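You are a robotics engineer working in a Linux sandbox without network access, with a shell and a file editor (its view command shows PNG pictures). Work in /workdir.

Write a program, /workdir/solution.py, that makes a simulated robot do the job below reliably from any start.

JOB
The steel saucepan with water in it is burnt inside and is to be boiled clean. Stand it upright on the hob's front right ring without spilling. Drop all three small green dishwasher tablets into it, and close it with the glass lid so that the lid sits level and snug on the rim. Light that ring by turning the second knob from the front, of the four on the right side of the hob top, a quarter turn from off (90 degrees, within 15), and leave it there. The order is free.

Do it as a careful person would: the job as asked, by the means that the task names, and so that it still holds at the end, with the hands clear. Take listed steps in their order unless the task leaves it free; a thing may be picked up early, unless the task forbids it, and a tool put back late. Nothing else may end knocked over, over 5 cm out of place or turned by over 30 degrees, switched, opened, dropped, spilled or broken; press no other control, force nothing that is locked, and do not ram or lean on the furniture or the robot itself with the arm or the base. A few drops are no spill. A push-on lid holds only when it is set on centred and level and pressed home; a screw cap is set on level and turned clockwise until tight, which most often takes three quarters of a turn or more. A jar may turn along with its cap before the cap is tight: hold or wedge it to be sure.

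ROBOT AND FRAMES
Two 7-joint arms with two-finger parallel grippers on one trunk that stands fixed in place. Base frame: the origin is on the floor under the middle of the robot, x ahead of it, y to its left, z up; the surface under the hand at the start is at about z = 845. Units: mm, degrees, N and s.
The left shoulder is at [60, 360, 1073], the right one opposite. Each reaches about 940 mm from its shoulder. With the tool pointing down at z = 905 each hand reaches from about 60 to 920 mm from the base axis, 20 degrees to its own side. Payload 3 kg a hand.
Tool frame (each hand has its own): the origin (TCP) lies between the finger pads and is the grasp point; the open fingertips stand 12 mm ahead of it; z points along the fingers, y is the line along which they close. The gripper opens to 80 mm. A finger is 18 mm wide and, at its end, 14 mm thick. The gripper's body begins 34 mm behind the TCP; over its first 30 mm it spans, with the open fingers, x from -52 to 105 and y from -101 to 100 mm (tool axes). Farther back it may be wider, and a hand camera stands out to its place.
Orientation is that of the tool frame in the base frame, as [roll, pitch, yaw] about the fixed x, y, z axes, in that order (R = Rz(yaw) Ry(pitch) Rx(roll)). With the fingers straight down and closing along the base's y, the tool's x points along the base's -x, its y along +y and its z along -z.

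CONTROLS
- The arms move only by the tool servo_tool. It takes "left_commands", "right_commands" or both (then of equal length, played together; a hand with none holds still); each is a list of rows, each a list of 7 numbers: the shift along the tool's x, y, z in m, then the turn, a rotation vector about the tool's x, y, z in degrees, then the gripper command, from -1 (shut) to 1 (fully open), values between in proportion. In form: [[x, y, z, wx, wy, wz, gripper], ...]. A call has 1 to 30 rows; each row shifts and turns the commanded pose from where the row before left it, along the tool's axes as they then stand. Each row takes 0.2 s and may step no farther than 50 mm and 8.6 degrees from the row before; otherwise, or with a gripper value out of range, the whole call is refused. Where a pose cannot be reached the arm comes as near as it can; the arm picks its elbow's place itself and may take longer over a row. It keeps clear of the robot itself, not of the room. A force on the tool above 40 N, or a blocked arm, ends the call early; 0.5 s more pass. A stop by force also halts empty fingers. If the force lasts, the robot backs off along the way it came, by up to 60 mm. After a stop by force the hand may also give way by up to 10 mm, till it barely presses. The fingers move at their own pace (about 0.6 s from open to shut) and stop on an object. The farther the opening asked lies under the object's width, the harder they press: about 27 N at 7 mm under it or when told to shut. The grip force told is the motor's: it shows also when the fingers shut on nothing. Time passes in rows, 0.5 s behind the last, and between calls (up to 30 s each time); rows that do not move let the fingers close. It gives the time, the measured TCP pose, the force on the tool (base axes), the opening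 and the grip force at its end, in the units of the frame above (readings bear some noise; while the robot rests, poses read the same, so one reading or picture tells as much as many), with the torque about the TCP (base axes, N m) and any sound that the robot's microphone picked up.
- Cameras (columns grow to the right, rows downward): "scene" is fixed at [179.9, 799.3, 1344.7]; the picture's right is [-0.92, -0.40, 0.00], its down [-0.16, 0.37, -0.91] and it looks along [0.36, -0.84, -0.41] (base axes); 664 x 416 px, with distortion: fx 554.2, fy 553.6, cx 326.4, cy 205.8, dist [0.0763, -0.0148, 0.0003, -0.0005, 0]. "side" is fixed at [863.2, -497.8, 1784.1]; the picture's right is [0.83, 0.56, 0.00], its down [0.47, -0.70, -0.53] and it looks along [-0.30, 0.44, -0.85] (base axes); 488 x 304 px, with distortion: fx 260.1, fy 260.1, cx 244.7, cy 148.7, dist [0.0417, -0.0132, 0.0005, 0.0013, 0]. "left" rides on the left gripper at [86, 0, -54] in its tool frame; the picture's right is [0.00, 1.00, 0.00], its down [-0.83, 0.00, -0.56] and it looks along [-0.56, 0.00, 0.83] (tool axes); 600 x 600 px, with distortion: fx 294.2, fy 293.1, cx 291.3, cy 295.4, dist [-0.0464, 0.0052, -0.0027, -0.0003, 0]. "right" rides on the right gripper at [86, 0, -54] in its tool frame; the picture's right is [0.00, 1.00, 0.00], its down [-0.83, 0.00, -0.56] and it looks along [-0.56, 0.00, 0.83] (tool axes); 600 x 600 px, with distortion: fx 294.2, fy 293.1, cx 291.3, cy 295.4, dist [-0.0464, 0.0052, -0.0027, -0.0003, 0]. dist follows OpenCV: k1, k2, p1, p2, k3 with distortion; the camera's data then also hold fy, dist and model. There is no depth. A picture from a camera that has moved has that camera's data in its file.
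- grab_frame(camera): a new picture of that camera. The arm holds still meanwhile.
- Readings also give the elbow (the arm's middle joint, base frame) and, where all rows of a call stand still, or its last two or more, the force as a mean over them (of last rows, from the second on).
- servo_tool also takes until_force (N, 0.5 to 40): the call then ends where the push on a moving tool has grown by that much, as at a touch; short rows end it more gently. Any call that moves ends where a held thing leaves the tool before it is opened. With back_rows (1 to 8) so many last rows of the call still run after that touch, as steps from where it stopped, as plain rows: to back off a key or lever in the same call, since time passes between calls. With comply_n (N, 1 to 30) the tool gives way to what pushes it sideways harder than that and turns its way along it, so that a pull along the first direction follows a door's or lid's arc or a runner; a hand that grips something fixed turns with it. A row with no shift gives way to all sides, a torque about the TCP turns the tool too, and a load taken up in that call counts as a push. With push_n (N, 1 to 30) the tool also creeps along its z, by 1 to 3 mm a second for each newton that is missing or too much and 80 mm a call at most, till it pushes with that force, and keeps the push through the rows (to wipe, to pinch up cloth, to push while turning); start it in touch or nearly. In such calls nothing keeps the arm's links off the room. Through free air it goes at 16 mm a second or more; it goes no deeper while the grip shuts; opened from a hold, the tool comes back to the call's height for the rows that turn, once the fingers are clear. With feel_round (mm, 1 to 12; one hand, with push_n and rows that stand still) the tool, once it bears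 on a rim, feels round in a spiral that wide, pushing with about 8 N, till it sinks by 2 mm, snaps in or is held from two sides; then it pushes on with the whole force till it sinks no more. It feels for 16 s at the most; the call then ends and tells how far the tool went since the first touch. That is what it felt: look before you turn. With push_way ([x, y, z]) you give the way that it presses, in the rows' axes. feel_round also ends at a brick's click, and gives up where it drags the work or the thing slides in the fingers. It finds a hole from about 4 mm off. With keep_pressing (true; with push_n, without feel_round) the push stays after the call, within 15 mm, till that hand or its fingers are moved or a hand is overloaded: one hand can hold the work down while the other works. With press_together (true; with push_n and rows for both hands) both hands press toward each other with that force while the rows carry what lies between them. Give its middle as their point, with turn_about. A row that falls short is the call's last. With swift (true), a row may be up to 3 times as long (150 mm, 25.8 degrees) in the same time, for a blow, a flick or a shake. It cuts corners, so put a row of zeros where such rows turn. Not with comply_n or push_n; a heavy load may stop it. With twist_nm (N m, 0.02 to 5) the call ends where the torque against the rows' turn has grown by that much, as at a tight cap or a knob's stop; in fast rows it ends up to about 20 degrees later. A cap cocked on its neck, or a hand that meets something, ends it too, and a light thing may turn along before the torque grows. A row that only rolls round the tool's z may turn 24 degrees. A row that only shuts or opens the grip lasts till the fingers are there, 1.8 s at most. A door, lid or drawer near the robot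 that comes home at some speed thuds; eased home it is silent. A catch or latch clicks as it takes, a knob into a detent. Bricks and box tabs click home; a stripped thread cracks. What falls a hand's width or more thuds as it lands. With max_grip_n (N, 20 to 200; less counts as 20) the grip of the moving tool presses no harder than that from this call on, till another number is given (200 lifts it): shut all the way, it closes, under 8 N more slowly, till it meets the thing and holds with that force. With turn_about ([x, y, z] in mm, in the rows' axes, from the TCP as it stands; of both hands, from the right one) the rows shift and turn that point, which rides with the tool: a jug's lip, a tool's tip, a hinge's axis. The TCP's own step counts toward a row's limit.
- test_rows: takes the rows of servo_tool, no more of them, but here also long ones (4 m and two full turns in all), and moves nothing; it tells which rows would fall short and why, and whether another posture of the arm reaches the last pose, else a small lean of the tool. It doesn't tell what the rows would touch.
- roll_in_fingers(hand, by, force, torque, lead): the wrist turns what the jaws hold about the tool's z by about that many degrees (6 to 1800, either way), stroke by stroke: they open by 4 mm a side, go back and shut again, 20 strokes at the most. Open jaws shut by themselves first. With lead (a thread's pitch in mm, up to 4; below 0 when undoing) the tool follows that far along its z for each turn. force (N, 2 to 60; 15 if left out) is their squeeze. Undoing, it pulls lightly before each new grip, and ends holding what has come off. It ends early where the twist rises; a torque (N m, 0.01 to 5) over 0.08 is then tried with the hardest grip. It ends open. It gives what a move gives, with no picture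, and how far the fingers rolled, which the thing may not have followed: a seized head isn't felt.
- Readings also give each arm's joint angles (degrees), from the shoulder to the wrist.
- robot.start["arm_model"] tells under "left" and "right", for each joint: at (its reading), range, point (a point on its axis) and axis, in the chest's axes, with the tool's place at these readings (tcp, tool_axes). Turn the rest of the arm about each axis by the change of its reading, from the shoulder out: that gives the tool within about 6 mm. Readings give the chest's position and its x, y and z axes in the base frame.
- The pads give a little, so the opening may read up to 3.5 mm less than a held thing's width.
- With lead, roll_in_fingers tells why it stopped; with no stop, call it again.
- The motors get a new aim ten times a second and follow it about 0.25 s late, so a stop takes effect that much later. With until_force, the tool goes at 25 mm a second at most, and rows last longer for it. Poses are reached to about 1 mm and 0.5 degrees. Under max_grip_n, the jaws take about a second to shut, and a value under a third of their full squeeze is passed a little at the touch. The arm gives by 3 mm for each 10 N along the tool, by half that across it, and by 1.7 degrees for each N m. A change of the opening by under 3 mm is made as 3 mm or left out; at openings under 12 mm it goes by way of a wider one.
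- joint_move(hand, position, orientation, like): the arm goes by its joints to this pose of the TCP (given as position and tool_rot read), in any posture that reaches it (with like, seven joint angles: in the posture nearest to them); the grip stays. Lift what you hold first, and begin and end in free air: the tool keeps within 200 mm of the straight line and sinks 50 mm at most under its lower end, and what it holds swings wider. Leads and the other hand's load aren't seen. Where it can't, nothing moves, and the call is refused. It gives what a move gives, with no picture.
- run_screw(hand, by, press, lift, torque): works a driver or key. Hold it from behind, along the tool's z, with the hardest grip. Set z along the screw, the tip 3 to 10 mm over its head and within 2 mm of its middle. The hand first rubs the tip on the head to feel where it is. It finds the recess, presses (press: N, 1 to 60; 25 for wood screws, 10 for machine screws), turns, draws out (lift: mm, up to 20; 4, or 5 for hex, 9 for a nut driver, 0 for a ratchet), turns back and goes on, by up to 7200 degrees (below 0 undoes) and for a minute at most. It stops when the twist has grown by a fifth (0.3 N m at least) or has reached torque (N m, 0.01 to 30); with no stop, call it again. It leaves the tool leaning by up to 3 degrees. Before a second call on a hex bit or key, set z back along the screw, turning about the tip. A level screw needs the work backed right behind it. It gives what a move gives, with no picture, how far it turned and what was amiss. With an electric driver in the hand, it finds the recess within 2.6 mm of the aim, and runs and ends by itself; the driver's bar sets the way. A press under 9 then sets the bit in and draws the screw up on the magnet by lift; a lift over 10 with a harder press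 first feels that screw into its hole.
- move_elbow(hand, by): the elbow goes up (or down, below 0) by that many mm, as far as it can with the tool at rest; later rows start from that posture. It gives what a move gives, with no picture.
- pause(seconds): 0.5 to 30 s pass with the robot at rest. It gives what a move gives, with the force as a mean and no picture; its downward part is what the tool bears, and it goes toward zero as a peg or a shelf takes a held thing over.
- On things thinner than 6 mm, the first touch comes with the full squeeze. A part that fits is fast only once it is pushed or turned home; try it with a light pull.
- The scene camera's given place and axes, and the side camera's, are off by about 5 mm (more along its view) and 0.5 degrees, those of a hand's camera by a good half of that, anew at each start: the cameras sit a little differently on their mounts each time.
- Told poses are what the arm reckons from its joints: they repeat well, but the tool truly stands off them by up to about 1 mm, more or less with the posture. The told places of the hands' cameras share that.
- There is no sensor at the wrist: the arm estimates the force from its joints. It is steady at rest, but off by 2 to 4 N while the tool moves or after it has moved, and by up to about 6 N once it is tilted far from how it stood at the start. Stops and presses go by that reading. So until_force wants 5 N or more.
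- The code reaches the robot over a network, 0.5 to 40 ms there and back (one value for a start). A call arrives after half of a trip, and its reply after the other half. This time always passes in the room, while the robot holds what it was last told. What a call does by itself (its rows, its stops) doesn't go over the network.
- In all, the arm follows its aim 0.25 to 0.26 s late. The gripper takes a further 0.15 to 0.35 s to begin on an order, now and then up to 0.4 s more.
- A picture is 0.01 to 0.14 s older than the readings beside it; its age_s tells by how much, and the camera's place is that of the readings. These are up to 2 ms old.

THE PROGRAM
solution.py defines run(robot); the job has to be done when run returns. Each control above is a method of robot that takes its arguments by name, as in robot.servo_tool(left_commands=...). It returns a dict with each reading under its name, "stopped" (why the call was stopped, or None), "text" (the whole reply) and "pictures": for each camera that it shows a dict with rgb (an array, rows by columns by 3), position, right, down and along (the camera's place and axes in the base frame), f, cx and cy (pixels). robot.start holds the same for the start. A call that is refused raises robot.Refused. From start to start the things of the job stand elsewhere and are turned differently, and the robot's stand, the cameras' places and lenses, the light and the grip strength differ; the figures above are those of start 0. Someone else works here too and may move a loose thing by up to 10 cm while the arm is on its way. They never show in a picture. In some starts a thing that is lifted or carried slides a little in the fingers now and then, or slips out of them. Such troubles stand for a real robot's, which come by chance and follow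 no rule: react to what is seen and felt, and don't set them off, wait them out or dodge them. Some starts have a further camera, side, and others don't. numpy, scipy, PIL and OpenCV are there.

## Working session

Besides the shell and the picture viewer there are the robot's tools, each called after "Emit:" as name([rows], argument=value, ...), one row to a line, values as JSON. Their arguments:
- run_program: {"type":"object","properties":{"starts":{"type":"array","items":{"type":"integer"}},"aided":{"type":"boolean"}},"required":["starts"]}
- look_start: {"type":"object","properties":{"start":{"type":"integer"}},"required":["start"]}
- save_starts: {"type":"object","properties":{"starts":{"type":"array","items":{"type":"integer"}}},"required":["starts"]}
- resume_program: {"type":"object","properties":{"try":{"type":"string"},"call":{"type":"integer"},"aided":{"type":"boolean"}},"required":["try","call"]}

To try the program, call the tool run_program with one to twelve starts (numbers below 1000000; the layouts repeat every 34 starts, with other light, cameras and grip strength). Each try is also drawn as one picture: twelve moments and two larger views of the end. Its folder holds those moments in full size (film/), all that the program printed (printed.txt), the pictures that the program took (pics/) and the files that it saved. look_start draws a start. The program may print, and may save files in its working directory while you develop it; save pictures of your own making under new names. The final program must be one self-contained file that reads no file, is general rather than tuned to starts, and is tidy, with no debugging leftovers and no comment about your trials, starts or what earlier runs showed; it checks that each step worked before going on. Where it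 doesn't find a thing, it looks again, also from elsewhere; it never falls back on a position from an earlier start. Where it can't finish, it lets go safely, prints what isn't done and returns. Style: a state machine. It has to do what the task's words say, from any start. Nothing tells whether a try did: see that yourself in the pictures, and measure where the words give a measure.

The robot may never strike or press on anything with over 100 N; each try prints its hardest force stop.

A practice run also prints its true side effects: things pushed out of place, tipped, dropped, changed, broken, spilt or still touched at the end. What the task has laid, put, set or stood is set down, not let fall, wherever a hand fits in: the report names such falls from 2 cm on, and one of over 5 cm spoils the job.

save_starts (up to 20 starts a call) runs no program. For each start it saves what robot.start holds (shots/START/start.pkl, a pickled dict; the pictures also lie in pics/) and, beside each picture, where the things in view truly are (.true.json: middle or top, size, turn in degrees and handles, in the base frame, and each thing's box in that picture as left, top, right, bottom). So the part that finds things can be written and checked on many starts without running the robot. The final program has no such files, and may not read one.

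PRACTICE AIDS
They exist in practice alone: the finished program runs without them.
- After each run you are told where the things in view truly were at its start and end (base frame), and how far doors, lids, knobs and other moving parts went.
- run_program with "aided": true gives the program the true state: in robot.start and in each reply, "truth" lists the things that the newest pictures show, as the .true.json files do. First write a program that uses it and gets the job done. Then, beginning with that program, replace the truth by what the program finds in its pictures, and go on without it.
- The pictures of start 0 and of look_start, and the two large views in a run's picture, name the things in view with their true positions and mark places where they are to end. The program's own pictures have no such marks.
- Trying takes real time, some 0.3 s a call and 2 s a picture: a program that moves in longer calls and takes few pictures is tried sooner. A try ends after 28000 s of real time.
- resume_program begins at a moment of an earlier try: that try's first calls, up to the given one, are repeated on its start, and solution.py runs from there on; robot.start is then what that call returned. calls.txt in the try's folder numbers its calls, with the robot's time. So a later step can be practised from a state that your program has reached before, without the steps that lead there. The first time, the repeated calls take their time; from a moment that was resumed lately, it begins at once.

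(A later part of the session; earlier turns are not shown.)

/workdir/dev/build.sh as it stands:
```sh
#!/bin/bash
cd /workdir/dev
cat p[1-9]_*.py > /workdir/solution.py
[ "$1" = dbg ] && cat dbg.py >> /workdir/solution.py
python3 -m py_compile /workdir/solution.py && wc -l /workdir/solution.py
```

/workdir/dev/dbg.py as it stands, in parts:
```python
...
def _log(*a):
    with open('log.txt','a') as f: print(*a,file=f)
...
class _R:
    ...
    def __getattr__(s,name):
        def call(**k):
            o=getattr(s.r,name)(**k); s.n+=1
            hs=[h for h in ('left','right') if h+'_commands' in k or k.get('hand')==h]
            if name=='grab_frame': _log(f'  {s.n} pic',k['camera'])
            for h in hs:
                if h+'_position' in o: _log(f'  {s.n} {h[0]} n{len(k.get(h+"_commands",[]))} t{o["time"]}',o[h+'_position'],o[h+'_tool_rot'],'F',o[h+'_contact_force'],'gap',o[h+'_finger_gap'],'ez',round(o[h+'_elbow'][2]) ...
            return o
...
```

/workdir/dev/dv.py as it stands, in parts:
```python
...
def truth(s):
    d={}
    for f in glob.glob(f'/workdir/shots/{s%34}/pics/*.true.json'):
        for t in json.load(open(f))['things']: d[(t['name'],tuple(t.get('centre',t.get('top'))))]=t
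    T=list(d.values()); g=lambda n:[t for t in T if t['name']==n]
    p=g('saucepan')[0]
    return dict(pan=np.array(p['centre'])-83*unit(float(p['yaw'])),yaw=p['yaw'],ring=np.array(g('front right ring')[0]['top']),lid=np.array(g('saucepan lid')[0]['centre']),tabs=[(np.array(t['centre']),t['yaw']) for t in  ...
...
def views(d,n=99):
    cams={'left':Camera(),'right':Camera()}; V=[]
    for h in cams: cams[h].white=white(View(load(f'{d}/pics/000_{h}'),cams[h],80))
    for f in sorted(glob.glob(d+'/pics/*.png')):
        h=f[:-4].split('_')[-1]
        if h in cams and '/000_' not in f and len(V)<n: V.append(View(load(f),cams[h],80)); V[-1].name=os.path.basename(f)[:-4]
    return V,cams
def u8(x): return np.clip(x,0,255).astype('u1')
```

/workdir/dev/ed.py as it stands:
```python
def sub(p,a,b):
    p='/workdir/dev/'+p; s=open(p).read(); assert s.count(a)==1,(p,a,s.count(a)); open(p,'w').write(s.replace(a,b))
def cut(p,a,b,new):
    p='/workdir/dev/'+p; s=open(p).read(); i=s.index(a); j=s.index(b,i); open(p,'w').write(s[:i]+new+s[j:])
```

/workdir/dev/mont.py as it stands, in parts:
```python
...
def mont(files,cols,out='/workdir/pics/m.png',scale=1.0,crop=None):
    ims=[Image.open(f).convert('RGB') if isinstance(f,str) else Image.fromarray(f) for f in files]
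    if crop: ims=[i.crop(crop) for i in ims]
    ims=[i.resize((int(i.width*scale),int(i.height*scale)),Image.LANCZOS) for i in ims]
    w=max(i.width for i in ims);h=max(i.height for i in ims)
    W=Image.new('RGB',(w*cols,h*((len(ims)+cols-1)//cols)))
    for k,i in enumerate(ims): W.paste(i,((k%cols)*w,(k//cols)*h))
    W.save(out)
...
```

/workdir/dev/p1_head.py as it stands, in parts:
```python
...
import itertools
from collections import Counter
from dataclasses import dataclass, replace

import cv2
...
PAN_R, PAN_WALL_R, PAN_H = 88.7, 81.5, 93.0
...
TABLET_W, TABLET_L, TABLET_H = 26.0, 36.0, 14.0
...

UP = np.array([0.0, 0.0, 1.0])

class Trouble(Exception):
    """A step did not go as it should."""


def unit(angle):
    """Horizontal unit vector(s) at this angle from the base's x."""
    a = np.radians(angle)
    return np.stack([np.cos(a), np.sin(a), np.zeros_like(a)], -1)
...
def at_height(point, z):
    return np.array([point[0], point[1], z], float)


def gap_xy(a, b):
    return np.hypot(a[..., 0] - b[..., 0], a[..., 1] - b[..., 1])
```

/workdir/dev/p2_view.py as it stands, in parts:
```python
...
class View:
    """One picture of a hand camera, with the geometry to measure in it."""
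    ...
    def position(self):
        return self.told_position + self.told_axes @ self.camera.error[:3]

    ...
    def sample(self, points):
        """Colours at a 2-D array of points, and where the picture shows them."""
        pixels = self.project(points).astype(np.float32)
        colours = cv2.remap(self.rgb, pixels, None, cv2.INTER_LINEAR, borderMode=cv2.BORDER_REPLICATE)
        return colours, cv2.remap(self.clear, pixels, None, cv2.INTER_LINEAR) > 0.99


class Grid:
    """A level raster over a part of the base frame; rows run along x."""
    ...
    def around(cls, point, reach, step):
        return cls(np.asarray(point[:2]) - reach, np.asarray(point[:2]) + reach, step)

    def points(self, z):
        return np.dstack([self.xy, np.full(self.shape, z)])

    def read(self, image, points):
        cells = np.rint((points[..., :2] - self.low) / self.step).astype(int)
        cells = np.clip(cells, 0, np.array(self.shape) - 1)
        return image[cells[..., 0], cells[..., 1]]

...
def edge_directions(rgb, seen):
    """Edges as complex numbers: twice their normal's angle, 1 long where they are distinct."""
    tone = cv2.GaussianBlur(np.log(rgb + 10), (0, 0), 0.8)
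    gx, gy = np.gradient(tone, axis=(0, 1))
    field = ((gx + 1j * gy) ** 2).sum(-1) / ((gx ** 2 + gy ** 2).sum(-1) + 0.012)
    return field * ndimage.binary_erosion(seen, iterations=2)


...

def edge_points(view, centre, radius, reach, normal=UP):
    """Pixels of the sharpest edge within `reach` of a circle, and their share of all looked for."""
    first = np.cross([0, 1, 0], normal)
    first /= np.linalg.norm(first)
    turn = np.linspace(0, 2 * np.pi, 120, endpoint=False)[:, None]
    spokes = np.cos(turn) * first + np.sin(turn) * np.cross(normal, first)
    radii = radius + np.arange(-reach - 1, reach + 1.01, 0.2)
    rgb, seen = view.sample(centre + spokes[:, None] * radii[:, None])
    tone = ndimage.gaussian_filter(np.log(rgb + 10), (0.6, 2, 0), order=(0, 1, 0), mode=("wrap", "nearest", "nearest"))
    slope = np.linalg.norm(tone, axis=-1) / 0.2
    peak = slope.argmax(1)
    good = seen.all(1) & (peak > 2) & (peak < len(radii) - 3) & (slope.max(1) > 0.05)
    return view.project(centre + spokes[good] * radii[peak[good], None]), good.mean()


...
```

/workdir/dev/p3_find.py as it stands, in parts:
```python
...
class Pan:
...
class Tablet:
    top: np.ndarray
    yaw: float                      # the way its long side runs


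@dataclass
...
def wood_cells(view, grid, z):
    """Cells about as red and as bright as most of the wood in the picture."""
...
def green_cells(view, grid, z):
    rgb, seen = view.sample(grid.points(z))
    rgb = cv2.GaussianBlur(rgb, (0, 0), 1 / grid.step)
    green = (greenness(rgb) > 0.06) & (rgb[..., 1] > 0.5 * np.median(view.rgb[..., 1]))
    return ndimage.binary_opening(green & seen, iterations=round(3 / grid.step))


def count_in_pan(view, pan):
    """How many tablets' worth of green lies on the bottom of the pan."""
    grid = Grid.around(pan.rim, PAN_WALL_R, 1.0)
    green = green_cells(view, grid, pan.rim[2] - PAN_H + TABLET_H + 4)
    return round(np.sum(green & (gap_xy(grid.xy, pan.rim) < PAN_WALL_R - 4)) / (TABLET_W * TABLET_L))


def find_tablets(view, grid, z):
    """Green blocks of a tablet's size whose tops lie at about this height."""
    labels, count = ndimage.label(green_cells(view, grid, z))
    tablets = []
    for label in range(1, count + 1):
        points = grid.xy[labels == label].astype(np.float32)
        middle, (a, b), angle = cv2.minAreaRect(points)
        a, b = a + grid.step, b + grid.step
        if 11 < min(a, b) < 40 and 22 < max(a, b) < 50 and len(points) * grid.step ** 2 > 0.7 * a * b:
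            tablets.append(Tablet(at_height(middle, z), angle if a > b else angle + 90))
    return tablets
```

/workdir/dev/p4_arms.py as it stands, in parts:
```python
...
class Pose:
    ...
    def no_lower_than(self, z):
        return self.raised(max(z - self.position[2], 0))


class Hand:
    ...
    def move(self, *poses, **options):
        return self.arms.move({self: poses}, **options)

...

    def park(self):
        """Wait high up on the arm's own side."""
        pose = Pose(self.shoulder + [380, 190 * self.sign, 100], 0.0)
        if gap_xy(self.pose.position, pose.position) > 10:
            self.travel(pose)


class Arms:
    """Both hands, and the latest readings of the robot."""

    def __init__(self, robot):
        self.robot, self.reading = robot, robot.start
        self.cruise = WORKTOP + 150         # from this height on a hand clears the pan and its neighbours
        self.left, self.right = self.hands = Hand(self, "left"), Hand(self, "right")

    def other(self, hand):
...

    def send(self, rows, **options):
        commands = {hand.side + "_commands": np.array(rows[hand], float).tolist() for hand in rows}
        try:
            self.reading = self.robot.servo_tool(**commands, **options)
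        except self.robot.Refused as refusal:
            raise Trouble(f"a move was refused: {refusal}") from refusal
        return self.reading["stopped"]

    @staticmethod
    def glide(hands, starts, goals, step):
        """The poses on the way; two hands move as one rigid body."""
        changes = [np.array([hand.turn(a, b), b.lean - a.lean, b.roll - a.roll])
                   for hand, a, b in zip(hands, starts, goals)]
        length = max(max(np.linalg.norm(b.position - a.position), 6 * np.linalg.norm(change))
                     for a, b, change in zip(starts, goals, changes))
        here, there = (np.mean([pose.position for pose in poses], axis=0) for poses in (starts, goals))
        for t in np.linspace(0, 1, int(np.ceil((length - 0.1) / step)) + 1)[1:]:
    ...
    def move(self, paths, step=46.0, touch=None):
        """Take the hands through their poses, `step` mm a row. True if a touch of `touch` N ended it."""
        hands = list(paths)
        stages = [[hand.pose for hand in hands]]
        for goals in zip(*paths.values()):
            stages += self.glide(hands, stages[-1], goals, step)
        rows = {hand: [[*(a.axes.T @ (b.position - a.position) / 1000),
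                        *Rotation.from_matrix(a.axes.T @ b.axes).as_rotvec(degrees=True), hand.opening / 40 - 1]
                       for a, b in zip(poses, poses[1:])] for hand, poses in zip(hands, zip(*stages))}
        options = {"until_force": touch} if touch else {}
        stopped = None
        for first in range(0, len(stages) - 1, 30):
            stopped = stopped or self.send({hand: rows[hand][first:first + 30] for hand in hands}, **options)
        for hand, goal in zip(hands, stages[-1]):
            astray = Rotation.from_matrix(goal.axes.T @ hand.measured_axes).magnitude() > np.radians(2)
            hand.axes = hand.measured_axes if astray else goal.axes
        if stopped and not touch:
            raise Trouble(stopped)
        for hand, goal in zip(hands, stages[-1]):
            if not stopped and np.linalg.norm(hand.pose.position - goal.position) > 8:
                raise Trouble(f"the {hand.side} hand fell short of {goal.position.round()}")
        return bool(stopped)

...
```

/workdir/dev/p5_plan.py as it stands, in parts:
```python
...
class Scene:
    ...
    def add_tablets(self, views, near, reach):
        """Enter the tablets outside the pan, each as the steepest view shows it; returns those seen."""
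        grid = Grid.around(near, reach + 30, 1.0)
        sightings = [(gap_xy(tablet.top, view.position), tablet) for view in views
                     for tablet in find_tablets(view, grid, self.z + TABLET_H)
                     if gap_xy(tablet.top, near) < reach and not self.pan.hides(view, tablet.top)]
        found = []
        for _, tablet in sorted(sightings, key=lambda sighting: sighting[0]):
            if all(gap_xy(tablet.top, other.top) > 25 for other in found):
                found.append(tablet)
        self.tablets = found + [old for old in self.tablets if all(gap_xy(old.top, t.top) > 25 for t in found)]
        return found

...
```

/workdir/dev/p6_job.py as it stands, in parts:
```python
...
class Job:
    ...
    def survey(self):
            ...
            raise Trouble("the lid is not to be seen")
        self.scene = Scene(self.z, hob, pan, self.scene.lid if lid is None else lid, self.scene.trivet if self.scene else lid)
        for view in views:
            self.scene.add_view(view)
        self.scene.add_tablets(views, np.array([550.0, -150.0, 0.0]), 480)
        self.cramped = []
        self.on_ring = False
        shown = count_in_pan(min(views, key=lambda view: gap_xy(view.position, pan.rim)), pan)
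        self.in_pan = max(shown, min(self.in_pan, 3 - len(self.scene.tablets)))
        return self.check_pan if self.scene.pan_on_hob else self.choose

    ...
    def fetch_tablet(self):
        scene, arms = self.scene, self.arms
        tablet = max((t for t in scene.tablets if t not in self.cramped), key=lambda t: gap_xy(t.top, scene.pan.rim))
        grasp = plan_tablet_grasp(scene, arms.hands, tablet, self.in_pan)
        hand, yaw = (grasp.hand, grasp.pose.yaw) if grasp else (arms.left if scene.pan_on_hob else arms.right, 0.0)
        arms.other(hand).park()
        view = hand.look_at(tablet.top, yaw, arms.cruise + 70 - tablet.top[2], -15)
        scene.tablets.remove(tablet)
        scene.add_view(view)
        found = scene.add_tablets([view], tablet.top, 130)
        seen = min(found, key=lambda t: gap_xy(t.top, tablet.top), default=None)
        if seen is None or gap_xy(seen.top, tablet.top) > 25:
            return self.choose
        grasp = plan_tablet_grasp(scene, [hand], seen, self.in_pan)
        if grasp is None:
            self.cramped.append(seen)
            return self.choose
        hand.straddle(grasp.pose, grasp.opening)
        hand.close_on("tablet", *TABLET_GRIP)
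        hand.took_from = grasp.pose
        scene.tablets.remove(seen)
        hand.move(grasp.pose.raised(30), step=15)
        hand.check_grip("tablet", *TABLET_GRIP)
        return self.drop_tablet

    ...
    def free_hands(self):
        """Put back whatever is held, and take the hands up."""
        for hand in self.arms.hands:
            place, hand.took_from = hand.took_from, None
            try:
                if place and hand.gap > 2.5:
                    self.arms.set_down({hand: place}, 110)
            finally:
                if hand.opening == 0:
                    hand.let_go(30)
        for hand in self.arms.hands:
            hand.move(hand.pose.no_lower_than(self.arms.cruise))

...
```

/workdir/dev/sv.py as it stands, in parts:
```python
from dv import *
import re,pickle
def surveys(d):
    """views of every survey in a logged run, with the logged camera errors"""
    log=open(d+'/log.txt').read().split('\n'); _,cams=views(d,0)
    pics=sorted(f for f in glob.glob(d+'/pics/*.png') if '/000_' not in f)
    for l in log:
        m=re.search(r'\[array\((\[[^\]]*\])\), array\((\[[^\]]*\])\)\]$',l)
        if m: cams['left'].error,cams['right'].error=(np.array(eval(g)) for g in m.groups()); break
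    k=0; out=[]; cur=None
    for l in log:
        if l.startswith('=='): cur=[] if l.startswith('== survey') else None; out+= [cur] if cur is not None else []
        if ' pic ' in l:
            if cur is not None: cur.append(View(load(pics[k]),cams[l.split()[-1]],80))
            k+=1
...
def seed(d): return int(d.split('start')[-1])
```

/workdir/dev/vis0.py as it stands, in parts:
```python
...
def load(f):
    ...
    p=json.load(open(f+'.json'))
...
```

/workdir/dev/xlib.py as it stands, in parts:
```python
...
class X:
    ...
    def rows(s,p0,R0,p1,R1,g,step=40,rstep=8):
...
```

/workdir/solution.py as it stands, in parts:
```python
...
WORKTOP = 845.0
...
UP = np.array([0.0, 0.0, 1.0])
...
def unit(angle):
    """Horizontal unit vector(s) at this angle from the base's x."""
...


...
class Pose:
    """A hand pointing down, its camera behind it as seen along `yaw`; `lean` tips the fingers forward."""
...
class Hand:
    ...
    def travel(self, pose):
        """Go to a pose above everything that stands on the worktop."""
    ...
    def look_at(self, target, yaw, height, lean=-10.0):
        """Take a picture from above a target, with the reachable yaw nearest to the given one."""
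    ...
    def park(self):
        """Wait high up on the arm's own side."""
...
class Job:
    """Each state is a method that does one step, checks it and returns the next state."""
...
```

```bash
cd /workdir/dev; python3 - <<'E'
import pickle
st=pickle.load(open('/workdir/shots/3/start.pkl','rb'))
m=st['arm_model']
for h in m:
    print(h,m[h] if not isinstance(m[h],dict) else {k:(v if k!='joints' else [(j['at'],j['range']) for j in v]) for k,v in m[h].items()})
E
python3 - <<'E'
from ed import *
sub('dbg.py',"""'ez',round(o[h+'_elbow'][2]),""","""'q',[round(x) for x in o[h+'_joint angles']],""")
E
cat > f2.py <<'E'
def run(robot):
    job=Job(_R(robot)); left=job.arms.left
    def cycle(k):
        shift=45*unit(140.0*k)*(k>0)+WORKTOP*UP
        left.look=lambda:None
        left.look_at(shift + [570, 290, 0], 0, 385); left.look_at(shift + [540, 20, 0], 45, 330, -20); left.look_at(shift + [580, 60, 0], -125, 360)
        left.park()
    job.arms.right.park()
    for k in range(3):
        try:
            _log('cycle',k); cycle(k)
            left.travel(Pose(np.array([549.,-174,1010]),-0.0,20)); left.park()
        except Trouble as t: _log('T',t)
    _log('elbow up'); o=job.arms.robot.move_elbow(hand='left',by=300); _log(o['text'][:300])
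    o=job.arms.robot.joint_move(hand='left',position=[440,550,1173],orientation=[180,0,180],like=[0,0,0,100,0,90,0]); job.arms.reading=o; left.axes=left.measured_axes
    left.travel(Pose(np.array([549.,-174,1010]),-0.0,20)); left.park()
    o=job.arms.robot.joint_move(hand='left',position=[440,550,1173],orientation=[180,0,180],like=[0,0,0,100,0,90,0]); job.arms.reading=o; left.axes=left.measured_axes
E
./build.sh dbg; cat f2.py >> ../solution.py
```

```text
left {'at': [22.69, 4.91, 4.92, 86.49, -0.41, 88.62, 27.54], 'range': [[-164.0, 164.0], [-99.0, 99.0], [-164.0, 164.0], [6.0, 174.0], [-164.0, 164.0], [-33.0, 179.0], [-209.0, 119.0]], 'point': [[60.0, 360.0, 0.0], [60.0, 360.0, 0.0], [85.0, 349.6, 314.8], [157.8, 311.4, 307.8], [500.0, 133.2, 381.0], [500.0, 133.2, 381.0], [578.0, 92.4, 274.0]], 'axis': [[0.0, 0.0, -1.0], [0.3857, 0.9226, 0.0], [-0.079, 0.033, -0.9963], [0.4631, 0.8863, -0.0073], [-0.886, 0.4632, 0.0241], [0.4633, 0.8862, -0.0002], [0.0002, 0.0001, 1.0]], 'slides': [False, False, False, False, False, False, False], 'tcp': [578.0, 92.4, 174.0], 'tool_axes': [[-1.0, 0.001, 0.0002], [0.001, 1.0, -0.0001], [-0.0002, -0.0001, -1.0]]}
right {'at': [-5.27, -11.56, -1.2, 104.64, -0.3, 86.96, -6.4], 'range': [[-164.0, 164.0], [-99.0, 99.0], [-164.0, 164.0], [6.0, 174.0], [-164.0, 164.0], [-33.0, 179.0], [-209.0, 119.0]], 'point': [[60.0, -360.0, 0.0], [60.0, -360.0, 0.0], [-3.0, -354.2, 309.6], [77.3, -363.3, 326.1], [462.7, -407.1, 387.8], [462.7, -407.1, 387.8], [550.0, -417.0, 280.8]], 'axis': [[0.0, 0.0, 1.0], [0.0918, 0.9958, 0.0], [-0.1995, 0.0184, 0.9797], [0.1122, 0.9937, 0.0042], [0.9923, -0.1118, -0.0538], [0.1119, 0.9937, -0.001], [-0.0009, -0.0009, -1.0]], 'slides': [False, False, False, False, False, False, False], 'tcp': [549.9, -417.1, 180.8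], 'tool_axes': [[-1.0, 0.0005, 0.0009], [0.0005, 1.0, -0.0009], [-0.0009, -0.0009, -1.0]]}
1274 /workdir/solution.py
```

Emit:
run_program(starts=[3], aided=true)

```text
start 3: the program ran to its end; ended at 85 s after 24 calls; force stops 0; side effects: none; picture: runs/021_start3/film.png
truly, at the start (base frame, mm): saucepan middle [550.0, -333.0, 894.0], turned -90.0 degrees; front right ring top [543.0, 297.0, 893.0], turned -90.0 degrees; dishwasher tablet middle [361.0, -128.0, 852.0], turned -179.0 degrees; dishwasher tablet middle [310.0, -174.0, 852.0], turned -118.0 degrees; dishwasher tablet middle [293.0, -260.0, 852.0], turned -164.0 degrees; saucepan lid middle [600.0, -21.0, 894.0], turned -90.0 degrees; front right hob knob middle [624.0, 124.0, 864.0], turned to 0.0 degrees (shut 0.0, open 160.0); front left hob knob middle [543.0, 124.0, 864.0], turned to 0.0 degrees (shut 0.0, open 160.0); steel trivet middle [601.0, -21.0, 855.0], turned -90.0 degrees; back left hob knob middle [704.0, 124.0, 864.0], turned to 0.0 degrees (shut 0.0, open 160.0); mug middle [590.0, -610.0, 892.0], turned -120.0 degrees; medium burner cap middle [543.0, 297.0, 878.0], turned -90.0 degrees; back right hob knob middle [784.0, 124.0, 864.0], turned to 0.0 degrees (shut 0.0, open 160.0); pan support middle [662.0, 298.0, 871.0], turned -90.0 degrees
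truly, at the end (base frame, mm): saucepan middle [550.0, -333.0, 894.0], turned -90.0 degrees; front right ring top [543.0, 297.0, 893.0], turned -90.0 degrees; dishwasher tablet middle [361.0, -128.0, 852.0], turned -179.0 degrees; dishwasher tablet middle [310.0, -174.0, 852.0], turned -118.0 degrees; dishwasher tablet middle [293.0, -260.0, 852.0], turned -164.0 degrees; saucepan lid middle [600.0, -21.0, 894.0], turned -90.0 degrees; front right hob knob middle [624.0, 124.0, 864.0], turned to 0.0 degrees (shut 0.0, open 160.0); large burner cap middle [541.0, 527.0, 878.0], turned -90.0 degrees; mug middle [590.0, -610.0, 892.0], turned -120.0 degrees; pan support middle [662.0, 525.0, 871.0], turned -90.0 degrees; medium burner cap middle [543.0, 297.0, 878.0], turned -90.0 degrees; cereal bowl middle [600.0, -780.0, 879.0], turned -90.0 degrees
truly, parts that move: front right hob knob turns from 0 (shut) to 160 (open) degrees: 0 at the start, 0 to 0 on the way, 0 at the end; front left hob knob turns from 0 (shut) to 160 (open) degrees: 0 at the start, 0 to 0 on the way, 0 at the end; back left hob knob turns from 0 (shut) to 160 (open) degrees: 0 at the start, 0 to 0 on the way, 0 at the end; back right hob knob turns from 0 (shut) to 160 (open) degrees: 0 at the start, 0 to 0 on the way, 0 at the end; ignition button slides from 0 (shut) to 3 (open) mm: -0 at the start, -0 to -0 on the way, -0 at the end
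```

```bash
cd /workdir; cat runs/021_start3/log.txt | sed 's/F \[.*gap [0-9.]*//' | cut -c1-200
```

```text
  1 r n5 t1.6 [439.9, -550.2, 1172.4] [179.9, 0.0, -179.9]  q [-12, -25, -12, 129, -5, 76, -22] 
cycle 0
  2 l n5 t3.2 [576.5, 290.8, 1162.5] [-179.8, -10.0, -179.9]  q [12, -1, -5, 104, 1, 86, 7] 
  3 l n7 t5.4 [584.9, 62.5, 1094.8] [-180.0, -20.0, -134.8]  q [21, 13, 3, 98, 18, 77, 64] 
  4 l n23 t10.5 [573.3, 50.6, 1136.9] [-179.9, -10.2, 55.0]  q [17, 7, 18, 100, -13, 73, -86] 
  5 l n17 t14.4 [439.3, 550.2, 1172.9] [-180.0, 0.1, -179.8]  q [-17, -25, -8, 129, -4, 76, -23] 
  6 l n17 t19.1 [550.4, -173.2, 1009.5] [179.9, 20.2, 180.0]  q [23, 32, 34, 91, -41, 55, 73] 
  7 l n17 t23.8 [439.1, 548.1, 1172.9] [179.8, -0.2, 179.9]  q [-17, -25, -8, 129, -4, 76, -23] 
cycle 1
  8 l n6 t26.3 [542.4, 320.0, 1162.2] [179.9, -10.0, -179.9]  q [-6, -8, 9, 112, 2, 86, 4] 
  9 l n7 t29.0 [550.5, 92.9, 1094.9] [179.9, -20.1, -134.8]  q [4, 6, 19, 108, 17, 75, 63] 
  10 l n23 t34.2 [538.3, 79.5, 1136.4] [-179.9, -9.9, 55.1]  q [5, -1, 28, 111, -10, 71, -88] 
  11 l n17 t38.9 [440.0, 548.3, 1174.5] [-180.0, -0.2, -180.0]  q [-32, -25, 5, 128, 2, 76, -28] 
  12 l n17 t43.6 [550.0, -172.1, 1010.2] [179.8, 19.7, 179.9]  q [13, 38, 48, 90, -51, 60, 77] 
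  13 l n17 t48.3 [438.9, 548.6, 1173.5] [179.8, -0.1, -179.7]  q [-34, -25, 6, 129, 2, 76, -28] 
cycle 2
  14 l n8 t51.2 [585.0, 246.6, 1160.0] [179.8, -10.0, -179.7]  q [-18, 2, 30, 101, 1, 87, 12] 
  15 l n7 t53.2 [592.0, 19.9, 1095.2] [179.8, -20.0, -134.9]  q [-4, 21, 37, 92, 7, 76, 74] 
  16 l n23 t58.5 [581.3, 6.2, 1137.1] [-179.8, -9.9, 55.1]  q [-14, 23, 62, 91, -30, 81, -73] 
  17 l n17 t63.2 [439.5, 547.9, 1173.6] [-179.9, -0.1, -180.0]  q [-62, -29, 29, 128, 14, 78, -39] 
  18 l n17 t67.9 [549.7, -173.8, 1009.6] [179.9, 19.8, -179.8]  q [-77, -57, 107, 90, 46, 58, 26] 
  19 l n17 t71.9 [438.9, 550.0, 1174.1] [-180.0, 0.0, -179.9]  q [-62, -28, 29, 128, 14, 78, -39] 
elbow up
  20 l n0 t72.9 [439.1, 550.3, 1173.3] [179.9, -0.1, -179.9]  q [-52, -27, 21, 128, 9, 77, -35] 
time: 72.9
left_position: [439.1, 550.3, 1173.3]
left_tool_rot: [179.9, -0.1, -179.9]
left_contact_force: [-0.7, 0.0, -0.7]
left_ft_torque: [0.17, -0.25, 0.17]
left_finger_gap: 80.1
left_finger_force: 0.1
left_joint angles: [-52.1, -26.6, 21.2, 128.5, 9.4, 76.7, -35.0]
left_elbow: [39.0, 284.1, 1389
  21 l n0 t74.4 [440.0, 549.6, 1173.7] [179.9, -0.1, -179.9]  q [-26, -24, 0, 129, 0, 76, -26] 
  22 l n17 t79.0 [549.2, -173.6, 1011.4] [180.0, 20.2, 180.0]  q [16, 35, 43, 90, -48, 58, 76] 
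  23 l n17 t83.1 [441.4, 552.1, 1170.8] [-179.7, 0.0, -180.0]  q [-29, -24, 2, 129, 1, 76, -28] 
  24 l n0 t84.6 [440.2, 550.1, 1173.2] [-179.7, -0.1, 179.9]  q [-29, -24, 2, 128, 1, 76, -27] 
```

```bash
cd /workdir/dev; cat > cp.py <<'E'
from sv import *
def counts(d):
    """(view, pan, logged count, state) for each count in a run"""
    log=open(d+'/log.txt').read().split('\n'); _,cams=views(d,0)
    pics=sorted(f for f in glob.glob(d+'/pics/*.png') if '/000_' not in f and not f.endswith('scene.png'))
    for l in log:
        m=re.search(r'\[array\((\[[^\]]*\])\), array\((\[[^\]]*\])\)\]$',l)
        if m: cams['left'].error,cams['right'].error=(np.array(eval(g)) for g in m.groups()); break
    k=0; cur=[]; out=[]; st=None
    for l in log:
        if l.startswith('=='): cur=[]; st=l.split()[1]
        if ' pic ' in l: cur.append((pics[k],l.split()[-1])); k+=1
        m=re.search(r'Pan\(rim=array\((\[[^\]]*\])\), yaw=np.float64\(([^)]*)\)',l)
        if m and 'plan_' not in l: pan=Pan(np.array(eval(m[1])),float(m[2]))
        if 'count_in_pan' in l:
            V=[View(load(f),cams[h],80) for f,h in cur]
            out.append((min(V,key=lambda v:gap_xy(v.position,pan.rim)),pan,int(l.split()[-1]),st))
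    return out
if __name__=='__main__':
    ims=[]
    for n in '019_start8 020_start8 020_start5 020_start6 020_start9 020_start2 019_start46 020_start3'.split():
        v,pan,c,st=counts('/workdir/runs/'+n)[1]
        g=Grid.around(pan.rim,100,1.0); z=pan.rim[2]-PAN_H+TABLET_H+4
        rgb,_=v.sample(g.points(z)); m=green_cells(v,g,z); im=u8(rgb*1.3); im[m^ndimage.binary_erosion(m)]=[255,0,0]
        cv2.circle(im,(100,100),77,(0,0,255),1); ims.append(im); print(n,c,st,(v.position-pan.rim))
    mont(ims,4,scale=1.3)
E
python3 cp.py
```

```text
019_start8 4 look_at_pan [-98.1 -30.5 284.7]
020_start8 2 look_at_pan [-98.1 -30.2 284.3]
020_start5 2 look_at_pan [-42.9 -43.  286.3]
020_start6 2 look_at_pan [  6.8 -65.7 283.5]
020_start9 2 look_at_pan [ 35.  -57.5 282. ]
020_start2 2 survey [-50.7 149.2 289.1]
019_start46 4 look_at_pan [-45.6  96.4 282.9]
020_start3 4 look_at_pan [ 42.5 -92.7 284.1]
```

View /workdir/pics/m.png

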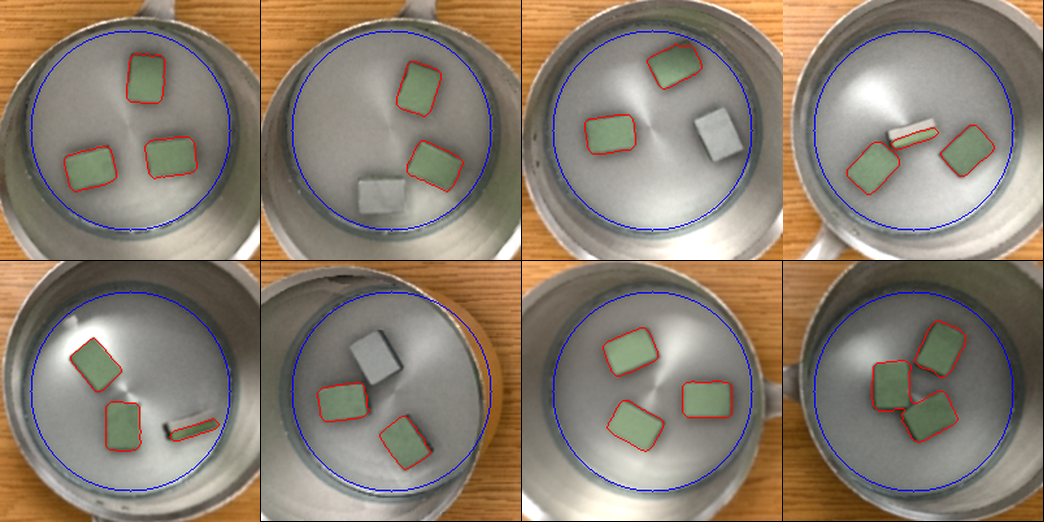

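```bash
cd /workdir; sed -n '/== carry_pan/,$p' runs/020_start6/log.txt | sed -n '9,26p' | cut -c1-135; sed -n '/FAULT now/,$p' runs/020_start7/log.txt | sed -n 2,12p | cut -c1-135; sed -n '/== fetch_lid/,$p' runs/020_start9/log.txt | sed -n 6,13p | cut -c1-135
```

```text
  98 r n5 t198.3 [529.3, -521.6, 927.4] [180.0, 0.1, -79.7] F [1.4, -2.6, 0.9] gap 55.7 ez 1383 
  99 l n19 t203.6 [479.4, -255.1, 966.8] [179.9, 19.9, -169.4] F [1.6, -1.5, -0.7] gap 40.0 ez 1244 
  100 l n5 t206.7 [480.2, -256.1, 921.0] [179.9, 19.8, -169.4] F [1.5, 1.0, 3.2] gap 40.0 ez 1224 
  101 l n1 t208.1 [478.9, -257.0, 921.0] [-179.5, 19.9, -169.9] F [0.5, 1.3, 2.8] gap 5.3 ez 1226 
  102 r n1 t209.4 [529.3, -521.8, 927.8] [-179.9, 0.0, -79.7] F [2.7, -2.2, 0.3] gap 23.7 ez 1383 
  103 l n5 t210.9 [480.4, -256.6, 940.9] [-179.5, 19.8, -170.0] F [-0.8, -4.0, -5.4] gap 5.3 ez 1234 
  103 r n5 t210.9 [528.8, -521.7, 945.5] [-179.9, 0.2, -79.9] F [2.2, 1.5, -5.5] gap 23.7 ez 1386 
FAULT now [('saucepan', [515.0, -444.0, 952.0], 22), ('dishwasher tablet', [488.0, -345.0, 870.0], 22), ('dishwasher tablet', [517.0, -
  104 l n30 t216.2 [480.2, -256.5, 1021.8] [-179.7, 20.0, -170.0] F [0.8, 0.7, 0.0] gap 0.0 ez 1258 the held thing left the tool
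  104 r n30 t216.2 [529.2, -523.2, 1029.4] [-179.9, 0.0, -79.7] F [0.8, -1.0, -1.6] gap 23.7 ez 1396 the held thing left the tool
  105 l n10 t218.8 [479.4, -255.8, 1007.8] [179.7, 19.9, -168.8] F [0.7, 0.3, 3.6] gap 0.0 ez 1253 
  105 r n10 t218.8 [529.1, -522.5, 952.7] [-179.9, 0.2, -79.3] F [1.8, -2.9, -0.6] gap 23.7 ez 1387 
  106 l n9 t220.9 [480.1, -255.3, 984.6] [179.7, 19.9, -168.8] F [1.0, -1.9, 2.5] gap 0.0 ez 1247 stopped in row 8 (right hand): the fo
  106 r n9 t220.9 [529.9, -522.7, 931.5] [180.0, 0.0, -79.1] F [3.5, -2.6, 1.9] gap 23.7 ez 1383 stopped in row 8 (right hand): the for
   TROUBLE the held thing left the tool
== recover 220.9
== free_hands 220.9
  107 l n1 t222.1 [480.0, -255.3, 984.7] [179.7, 19.9, -168.8] F [1.0, -2.0, 2.4] gap 29.9 ez 1247 
  78 l n15 t164.3 [632.2, 312.1, 1022.2] [180.0, 20.0, 151.3] F [0.4, 0.1, 1.7] gap 0.0 ez 1388 the held thing left the tool
  78 r n15 t164.3 [502.1, 73.0, 1028.7] [179.9, -0.2, -118.7] F [-1.4, -2.0, -2.2] gap 24.1 ez 1358 the held thing left the tool
  79 l n14 t167.7 [636.4, 407.3, 1055.9] [-179.9, 20.0, 145.2] F [1.9, 0.2, 0.8] gap 0.0 ez 1389 
  79 r n14 t167.7 [479.3, 184.4, 1005.3] [-179.8, 0.3, -125.5] F [-9.4, -10.2, 5.1] gap 22.8 ez 1313 
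  80 l n10 t168.9 [636.8, 408.2, 1048.6] [-179.9, 19.9, 145.3] F [0.1, -0.3, 2.1] gap 0.0 ez 1388 stopped in row 4 (right hand): the fo
  80 r n10 t168.9 [481.2, 186.4, 998.4] [-179.9, 0.3, -125.3] F [-2.4, 1.3, -3.3] gap 21.9 ez 1310 stopped in row 4 (right hand): the f
   TROUBLE the held thing left the tool
== recover 168.9
== free_hands 168.9
  81 l n1 t170.2 [636.8, 408.2, 1048.7] [-179.9, 20.0, 145.2] F [0.1, -0.2, 2.3] gap 30.0 ez 1388 
  82 r n1 t171.4 [481.5, 186.4, 999.2] [180.0, 0.2, -124.8] F [-3.4, 0.1, 0.6] gap 51.9 ez 1309 
  116 pic left
     find_band [652.  -21.1 876.5] rel [  1.7   0.3 -43.5] [-0.1 -0.3] 0.95
  117 l n1 t248.8 [652.7, -21.0, 964.7] [179.9, -0.2, 105.0] F [-0.5, 2.0, 0.3] gap 70.0 ez 1260 
  118 l n5 t251.1 [651.5, -21.5, 920.7] [179.9, -0.1, 105.0] F [-0.6, 2.0, 0.7] gap 70.0 ez 1244 
  119 l n1 t252.3 [651.5, -21.5, 920.5] [179.9, -0.1, 105.0] F [0.0, 2.1, 0.5] gap 40.3 ez 1244 
  120 l n2 t253.4 [652.1, -21.0, 948.9] [179.9, -0.1, 105.1] F [1.4, 0.5, -1.8] gap 0.0 ez 1254 stopped in row 2 (left hand): the held 
   TROUBLE stopped in row 2 (left hand): the held thing left the tool; the commanded pose is now the measured one
== recover 253.4
```

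```bash
cd /workdir/dev; python3 - <<'E'
from ed import *
cut('p3_find.py','def count_in_pan','XXXX' if 0 else 'def find_tablets','''def count_in_pan(view, pan):
    """How many tablets lie in the pan: by their green, or by their outline where the white side is up."""
    grid, z = Grid.around(pan.rim, PAN_WALL_R, 1.0), pan.rim[2] - PAN_H + TABLET_H + 4
    inside = gap_xy(grid.xy, pan.rim) < PAN_WALL_R - 4
    green = green_cells(view, grid, z) & inside
    areas = np.bincount(ndimage.label(green)[0].ravel())[1:] / ((TABLET_W + 2) * (TABLET_L + 2))
    outline = block_score(view, grid, z, TABLET_L, TABLET_W) * inside * ~ndimage.binary_dilation(green, iterations=8)
    white = ndimage.label(ndimage.binary_dilation(outline > 0.3, iterations=8))[1]
    return int(np.maximum(np.rint(areas[areas > 0.08]), 1).sum()) + white


''')
s=open('p3_find.py').read(); s=s[:s.index('def find_tablets')]+'''def find_tablets(view, grid, z):
    """Blocks of a tablet's size with their tops at about this height: green ones, and white ones amid wood."""
    wood = wood_cells(view, grid, z)
    light = view.sample(grid.points(z))[0][..., 1] > 0.7 * np.median(view.rgb[..., 1])
    tablets = []
    for green, cells in ((True, green_cells(view, grid, z)), (False, ndimage.binary_opening(light & ~wood, iterations=3))):
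        labels = ndimage.label(cells)[0]
        for label, box in enumerate(ndimage.find_objects(labels), 1):
            points = grid.xy[box][labels[box] == label].astype(np.float32)
            middle, (a, b), angle = cv2.minAreaRect(points)
            a, b = a + grid.step, b + grid.step
            if not (11 < min(a, b) < 40 and 22 < max(a, b) < 50 and len(points) * grid.step ** 2 > 0.7 * a * b):
                continue
            if green or wood[abs(gap_xy(grid.xy, np.array(middle)) - 32) < 4].mean() > 0.6:
                tablets.append(Tablet(at_height(middle, z), angle if a > b else angle + 90, green))
    return tablets


'''
open('p3_find.py','w').write(s)
sub('p3_find.py','''    yaw: float                      # the way its long side runs
''','''    yaw: float                      # the way its long side runs
    green: bool                     # False if it shows its white underside
''')
sub('p2_view.py','def edge_points(','''def block_score(view, grid, z, length, width):
    """For each cell: the share of a rectangle round it, turned any way, that runs along edges."""
    edges = edge_directions(*view.sample(grid.points(z)))
    offsets = np.arange(-length, length + 1, grid.step)
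    scores = []
    for turn in np.exp(1j * np.radians(np.arange(0, 180, 6))):
        local = (offsets[:, None] + 1j * offsets) / turn
        along, across = abs(local.real) - length / 2, abs(local.imag) - width / 2
        ends, sides = (abs(along) < 1.5) & (across < -2), (abs(across) < 1.5) & (along < -2)
        shares = [fftconvolve(edges, part / part.sum() / turn ** 2, "same").real for part in (ends, sides)]
        scores.append(np.minimum(shares[0], -shares[1]))
    return np.max(scores, axis=0)


def edge_points(''')
sub('p5_plan.py','''        sightings = [(gap_xy(tablet.top, view.position), tablet) for view in views
''','''        sightings = [((not tablet.green, gap_xy(tablet.top, view.position)), tablet) for view in views
''')
sub('p5_plan.py','''                found.append(tablet)
''','''                found.append(tablet)
                self.bare |= (gap_xy(self.grid.xy, tablet.top) < 28) & (not tablet.green)
''')
E
cat > t.py <<'E'
from cp import *
import sys
for d in RUNS:
    if os.path.basename(d)[:3] not in ('014','015','019','020'): continue
    out=[]
    try: C=counts(d)
    except Exception as e: print(d,e); continue
    for v,pan,c,st in C[:4]:
        grid, z = Grid.around(pan.rim, PAN_WALL_R, 1.0), pan.rim[2] - PAN_H + TABLET_H + 4
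        inside = gap_xy(grid.xy, pan.rim) < PAN_WALL_R - 4
        green = green_cells(v, grid, z) & inside
        o=block_score(v, grid, z, TABLET_L, TABLET_W) * inside * ~ndimage.binary_dilation(green, iterations=8)
        out.append(f'{c}>{count_in_pan(v,pan)}({o.max():.2f})')
    print(os.path.basename(d)[1:],*out,end=' | ')
E
timeout 570 python3 t.py
```

```text
14_start1 0>0(0.11) 4>3(0.12) | 14_start21 0>0(0.16) 3>3(0.18) | 14_start5 0>0(0.13) 3>3(0.13) | 14_start9 0>0(0.10) 3>4(0.31) | 15_start10 0>0(0.14) 3>3(0.17) | 15_start11 0>0(0.11) 3>3(0.11) | 15_start13 0>0(0.16) 4>3(0.18) | 15_start15 0>0(0.09) 3>3(0.28) | 15_start4 0>0(0.17) 3>3(0.16) | 15_start6 0>0(0.10) 3>3(0.18) | 15_start7 0>0(0.20) 3>3(0.28) 0>4(0.44) 0>5(0.47) | 15_start8 0>0(0.14) | 19_start36 0>0(0.11) 3>3(0.19) | 19_start37 0>0(0.28) 3>3(0.25) | 19_start46 0>0(0.08) 4>3(0.18) | 19_start48 0>0(0.17) 3>3(0.21) | 19_start50 0>0(0.18) 3>3(0.17) | 19_start51 0>0(0.16) 3>3(0.19) | 19_start52 0>0(0.17) 3>3(0.14) | 19_start54 0>0(0.14) 3>3(0.17) | 19_start56 0>0(0.14) 3>3(0.17) | 19_start57 0>0(0.11) 3>3(0.12) | 19_start7 0>0(0.19) 3>3(0.23) | 19_start8 0>0(0.14) 4>3(0.14) | 20_start0 0>0(0.17) 0>0(0.17) 2>3(0.31) 2>2(0.21) | 20_start1 0>0(0.11) 1>2(0.32) 3>3(0.15) | 20_start10 0>0(0.14) 3>3(0.19) | 20_start11 0>0(0.12) 3>3(0.18) | 20_start2 0>0(0.12) 2>3(0.59) 2>3(0.49) 2>3(0.61) | 20_start3 0>0(0.22) 4>3(0.18) 3>3(0.29) 3>3(0.16) | 20_start4 0>0(0.17) 3>3(0.12) 3>3(0.20) 2>3(0.24) | 20_start5 0>0(0.12) 2>3(0.70) 2>3(0.43) 0>2(0.76) | 20_start6 0>0(0.10) 2>3(0.17) 3>2(0.19) | 20_start7 0>0(0.17) 4>3(0.16) | 20_start8 0>0(0.15) 2>3(0.34) 2>3(0.39) 2>3(0.44) | 20_start9 0>0(0.11) 2>3(0.19) 3>3(0.17) 2>3(0.15) | 
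```

```bash
cd /workdir/dev; python3 - <<'E'
from ed import *
sub('p3_find.py','''    inside = gap_xy(grid.xy, pan.rim) < PAN_WALL_R - 4
    green = green_cells(view, grid, z) & inside
''','''    to_wall = PAN_WALL_R - gap_xy(grid.xy, pan.rim)
    green = green_cells(view, grid, z) & (to_wall > 4)
''')
sub('p3_find.py','''    outline = block_score(view, grid, z, TABLET_L, TABLET_W) * inside * ~ndimage.binary_dilation(green, iterations=8)
    white = ndimage.label(ndimage.binary_dilation(outline > 0.3, iterations=8))[1]
''','''    free = (to_wall > 15) & ~ndimage.binary_dilation(green, iterations=8)
    outlined = (block_score(view, grid, z, TABLET_L, TABLET_W) > 0.33) & free
    white = ndimage.label(ndimage.binary_dilation(outlined, iterations=8))[1]
''')
# arms: posture and reach
sub('p1_head.py','''    """A step did not go as it should."""
''','''    """A step did not go as it should."""


class OutOfReach(Trouble):
    """A hand did not get all the way to its pose."""
''')
sub('p1_head.py','from collections import Counter\n','from collections import Counter\nfrom contextlib import suppress\n')
sub('p1_head.py','''UP = np.array''','''ELBOW_UP = [-12, -25, -12, 129, -5, 76, -22]     # the joint angles of a parked arm
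UP = np.array''')
cut('p4_arms.py','    def park(self):','class Arms:','''    def park(self):
        """Wait high up on the arm's own side, and bring back an elbow that has wandered off."""
        pose = Pose(self.shoulder + [380, 190 * self.sign, 100], 0.0)
        if gap_xy(self.pose.position, pose.position) > 10:
            with suppress(OutOfReach):
                self.travel(pose)
        if abs(np.subtract(self.arms.reading[self.side + "_joint angles"], ELBOW_UP)).max() > 12:
            self.arms.order("joint_move", hand=self.side, position=pose.position.tolist(),
                            orientation=[180, 0, 180], like=ELBOW_UP)
            self.axes = self.measured_axes


''')
cut('p4_arms.py','    def send(self','    @staticmethod','''    def order(self, control, **arguments):
        """Give the robot an order; returns why it was stopped, if it was."""
        try:
            self.reading = getattr(self.robot, control)(**arguments)
        except self.robot.Refused as refusal:
            raise Trouble(f"a move was refused: {refusal}") from refusal
        return self.reading["stopped"]

    def send(self, rows, **options):
        commands = {hand.side + "_commands": np.array(rows[hand], float).tolist() for hand in rows}
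        return self.order("servo_tool", **commands, **options)

''')
sub('p4_arms.py','''raise Trouble(f"the {hand.side} hand fell short''','''raise OutOfReach(f"the {hand.side} hand fell short''')
sub('p6_job.py','''        for hand in self.arms.hands:
            hand.move(hand.pose.no_lower_than(self.arms.cruise))
''','''        for hand in self.arms.hands:
            with suppress(OutOfReach):
                hand.move(hand.pose.no_lower_than(self.arms.cruise))
''')
sub('p6_job.py','''        self.in_pan = max(shown, min(self.in_pan, 3 - len(self.scene.tablets)))
''','''        outside = sum(tablet.green or shown < 3 for tablet in self.scene.tablets)
        self.in_pan = int(np.clip(3 - outside, 0, max(shown, self.in_pan)))
''')
sub('p6_job.py','''        tablet = max((t for t in scene.tablets if t not in self.cramped), key=lambda t: gap_xy(t.top, scene.pan.rim))
''','''        tablet = max((t for t in scene.tablets if t not in self.cramped),
                     key=lambda t: (t.green, gap_xy(t.top, scene.pan.rim)))
''')
E
cat > t.py <<'E'
from cp import *
import sys,time
for d in RUNS:
    if os.path.basename(d)[:3] not in ('015','019','020'): continue
    out=[]; T=truth(seed(d))
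    for V in surveys(d)[:2]:
        grid=Grid.around(np.array([550.,-150,0]),510,1.0); t=time.time()
        for k,v in enumerate(V):
            for x in find_tablets(v,grid,859.):
                if not x.green and gap_xy(x.top,np.array([550,-150]))<480 and min(gap_xy(x.top,c) for c,_ in T['tabs'])>25: out.append((k,(x.top-T['ring'])[:2].round().tolist()))
    print(os.path.basename(d)[1:],*out,end=' | ')
print(time.time()-t)
E
timeout 570 python3 t.py
```

```text
15_start10 | 15_start11 | 15_start13 | 15_start15 | 15_start4 | 15_start6 | 15_start7 | 15_start8 (2, [-64.0, -510.0]) | 19_start36 | 19_start37 | 19_start46 | 19_start48 (2, [12.0, -318.0]) | 19_start50 | 19_start51 | 19_start52 | 19_start54 | 19_start56 (3, [-201.0, -400.0]) | 19_start57 | 19_start7 | 19_start8 (2, [-66.0, -510.0]) | 20_start0 | 20_start1 (0, [146.0, -276.0]) (0, [166.0, -220.0]) (2, [-55.0, -423.0]) (4, [-56.0, -426.0]) (5, [-55.0, -430.0]) | 20_start10 (0, [-15.0, -347.0]) | 20_start11 | 20_start2 | 20_start3 (0, [167.0, -228.0]) | 20_start4 | 20_start5 | 20_start6 | 20_start7 | 20_start8 (2, [8.0, -320.0]) | 20_start9 (2, [14.0, -319.0]) | 4.166859149932861
```

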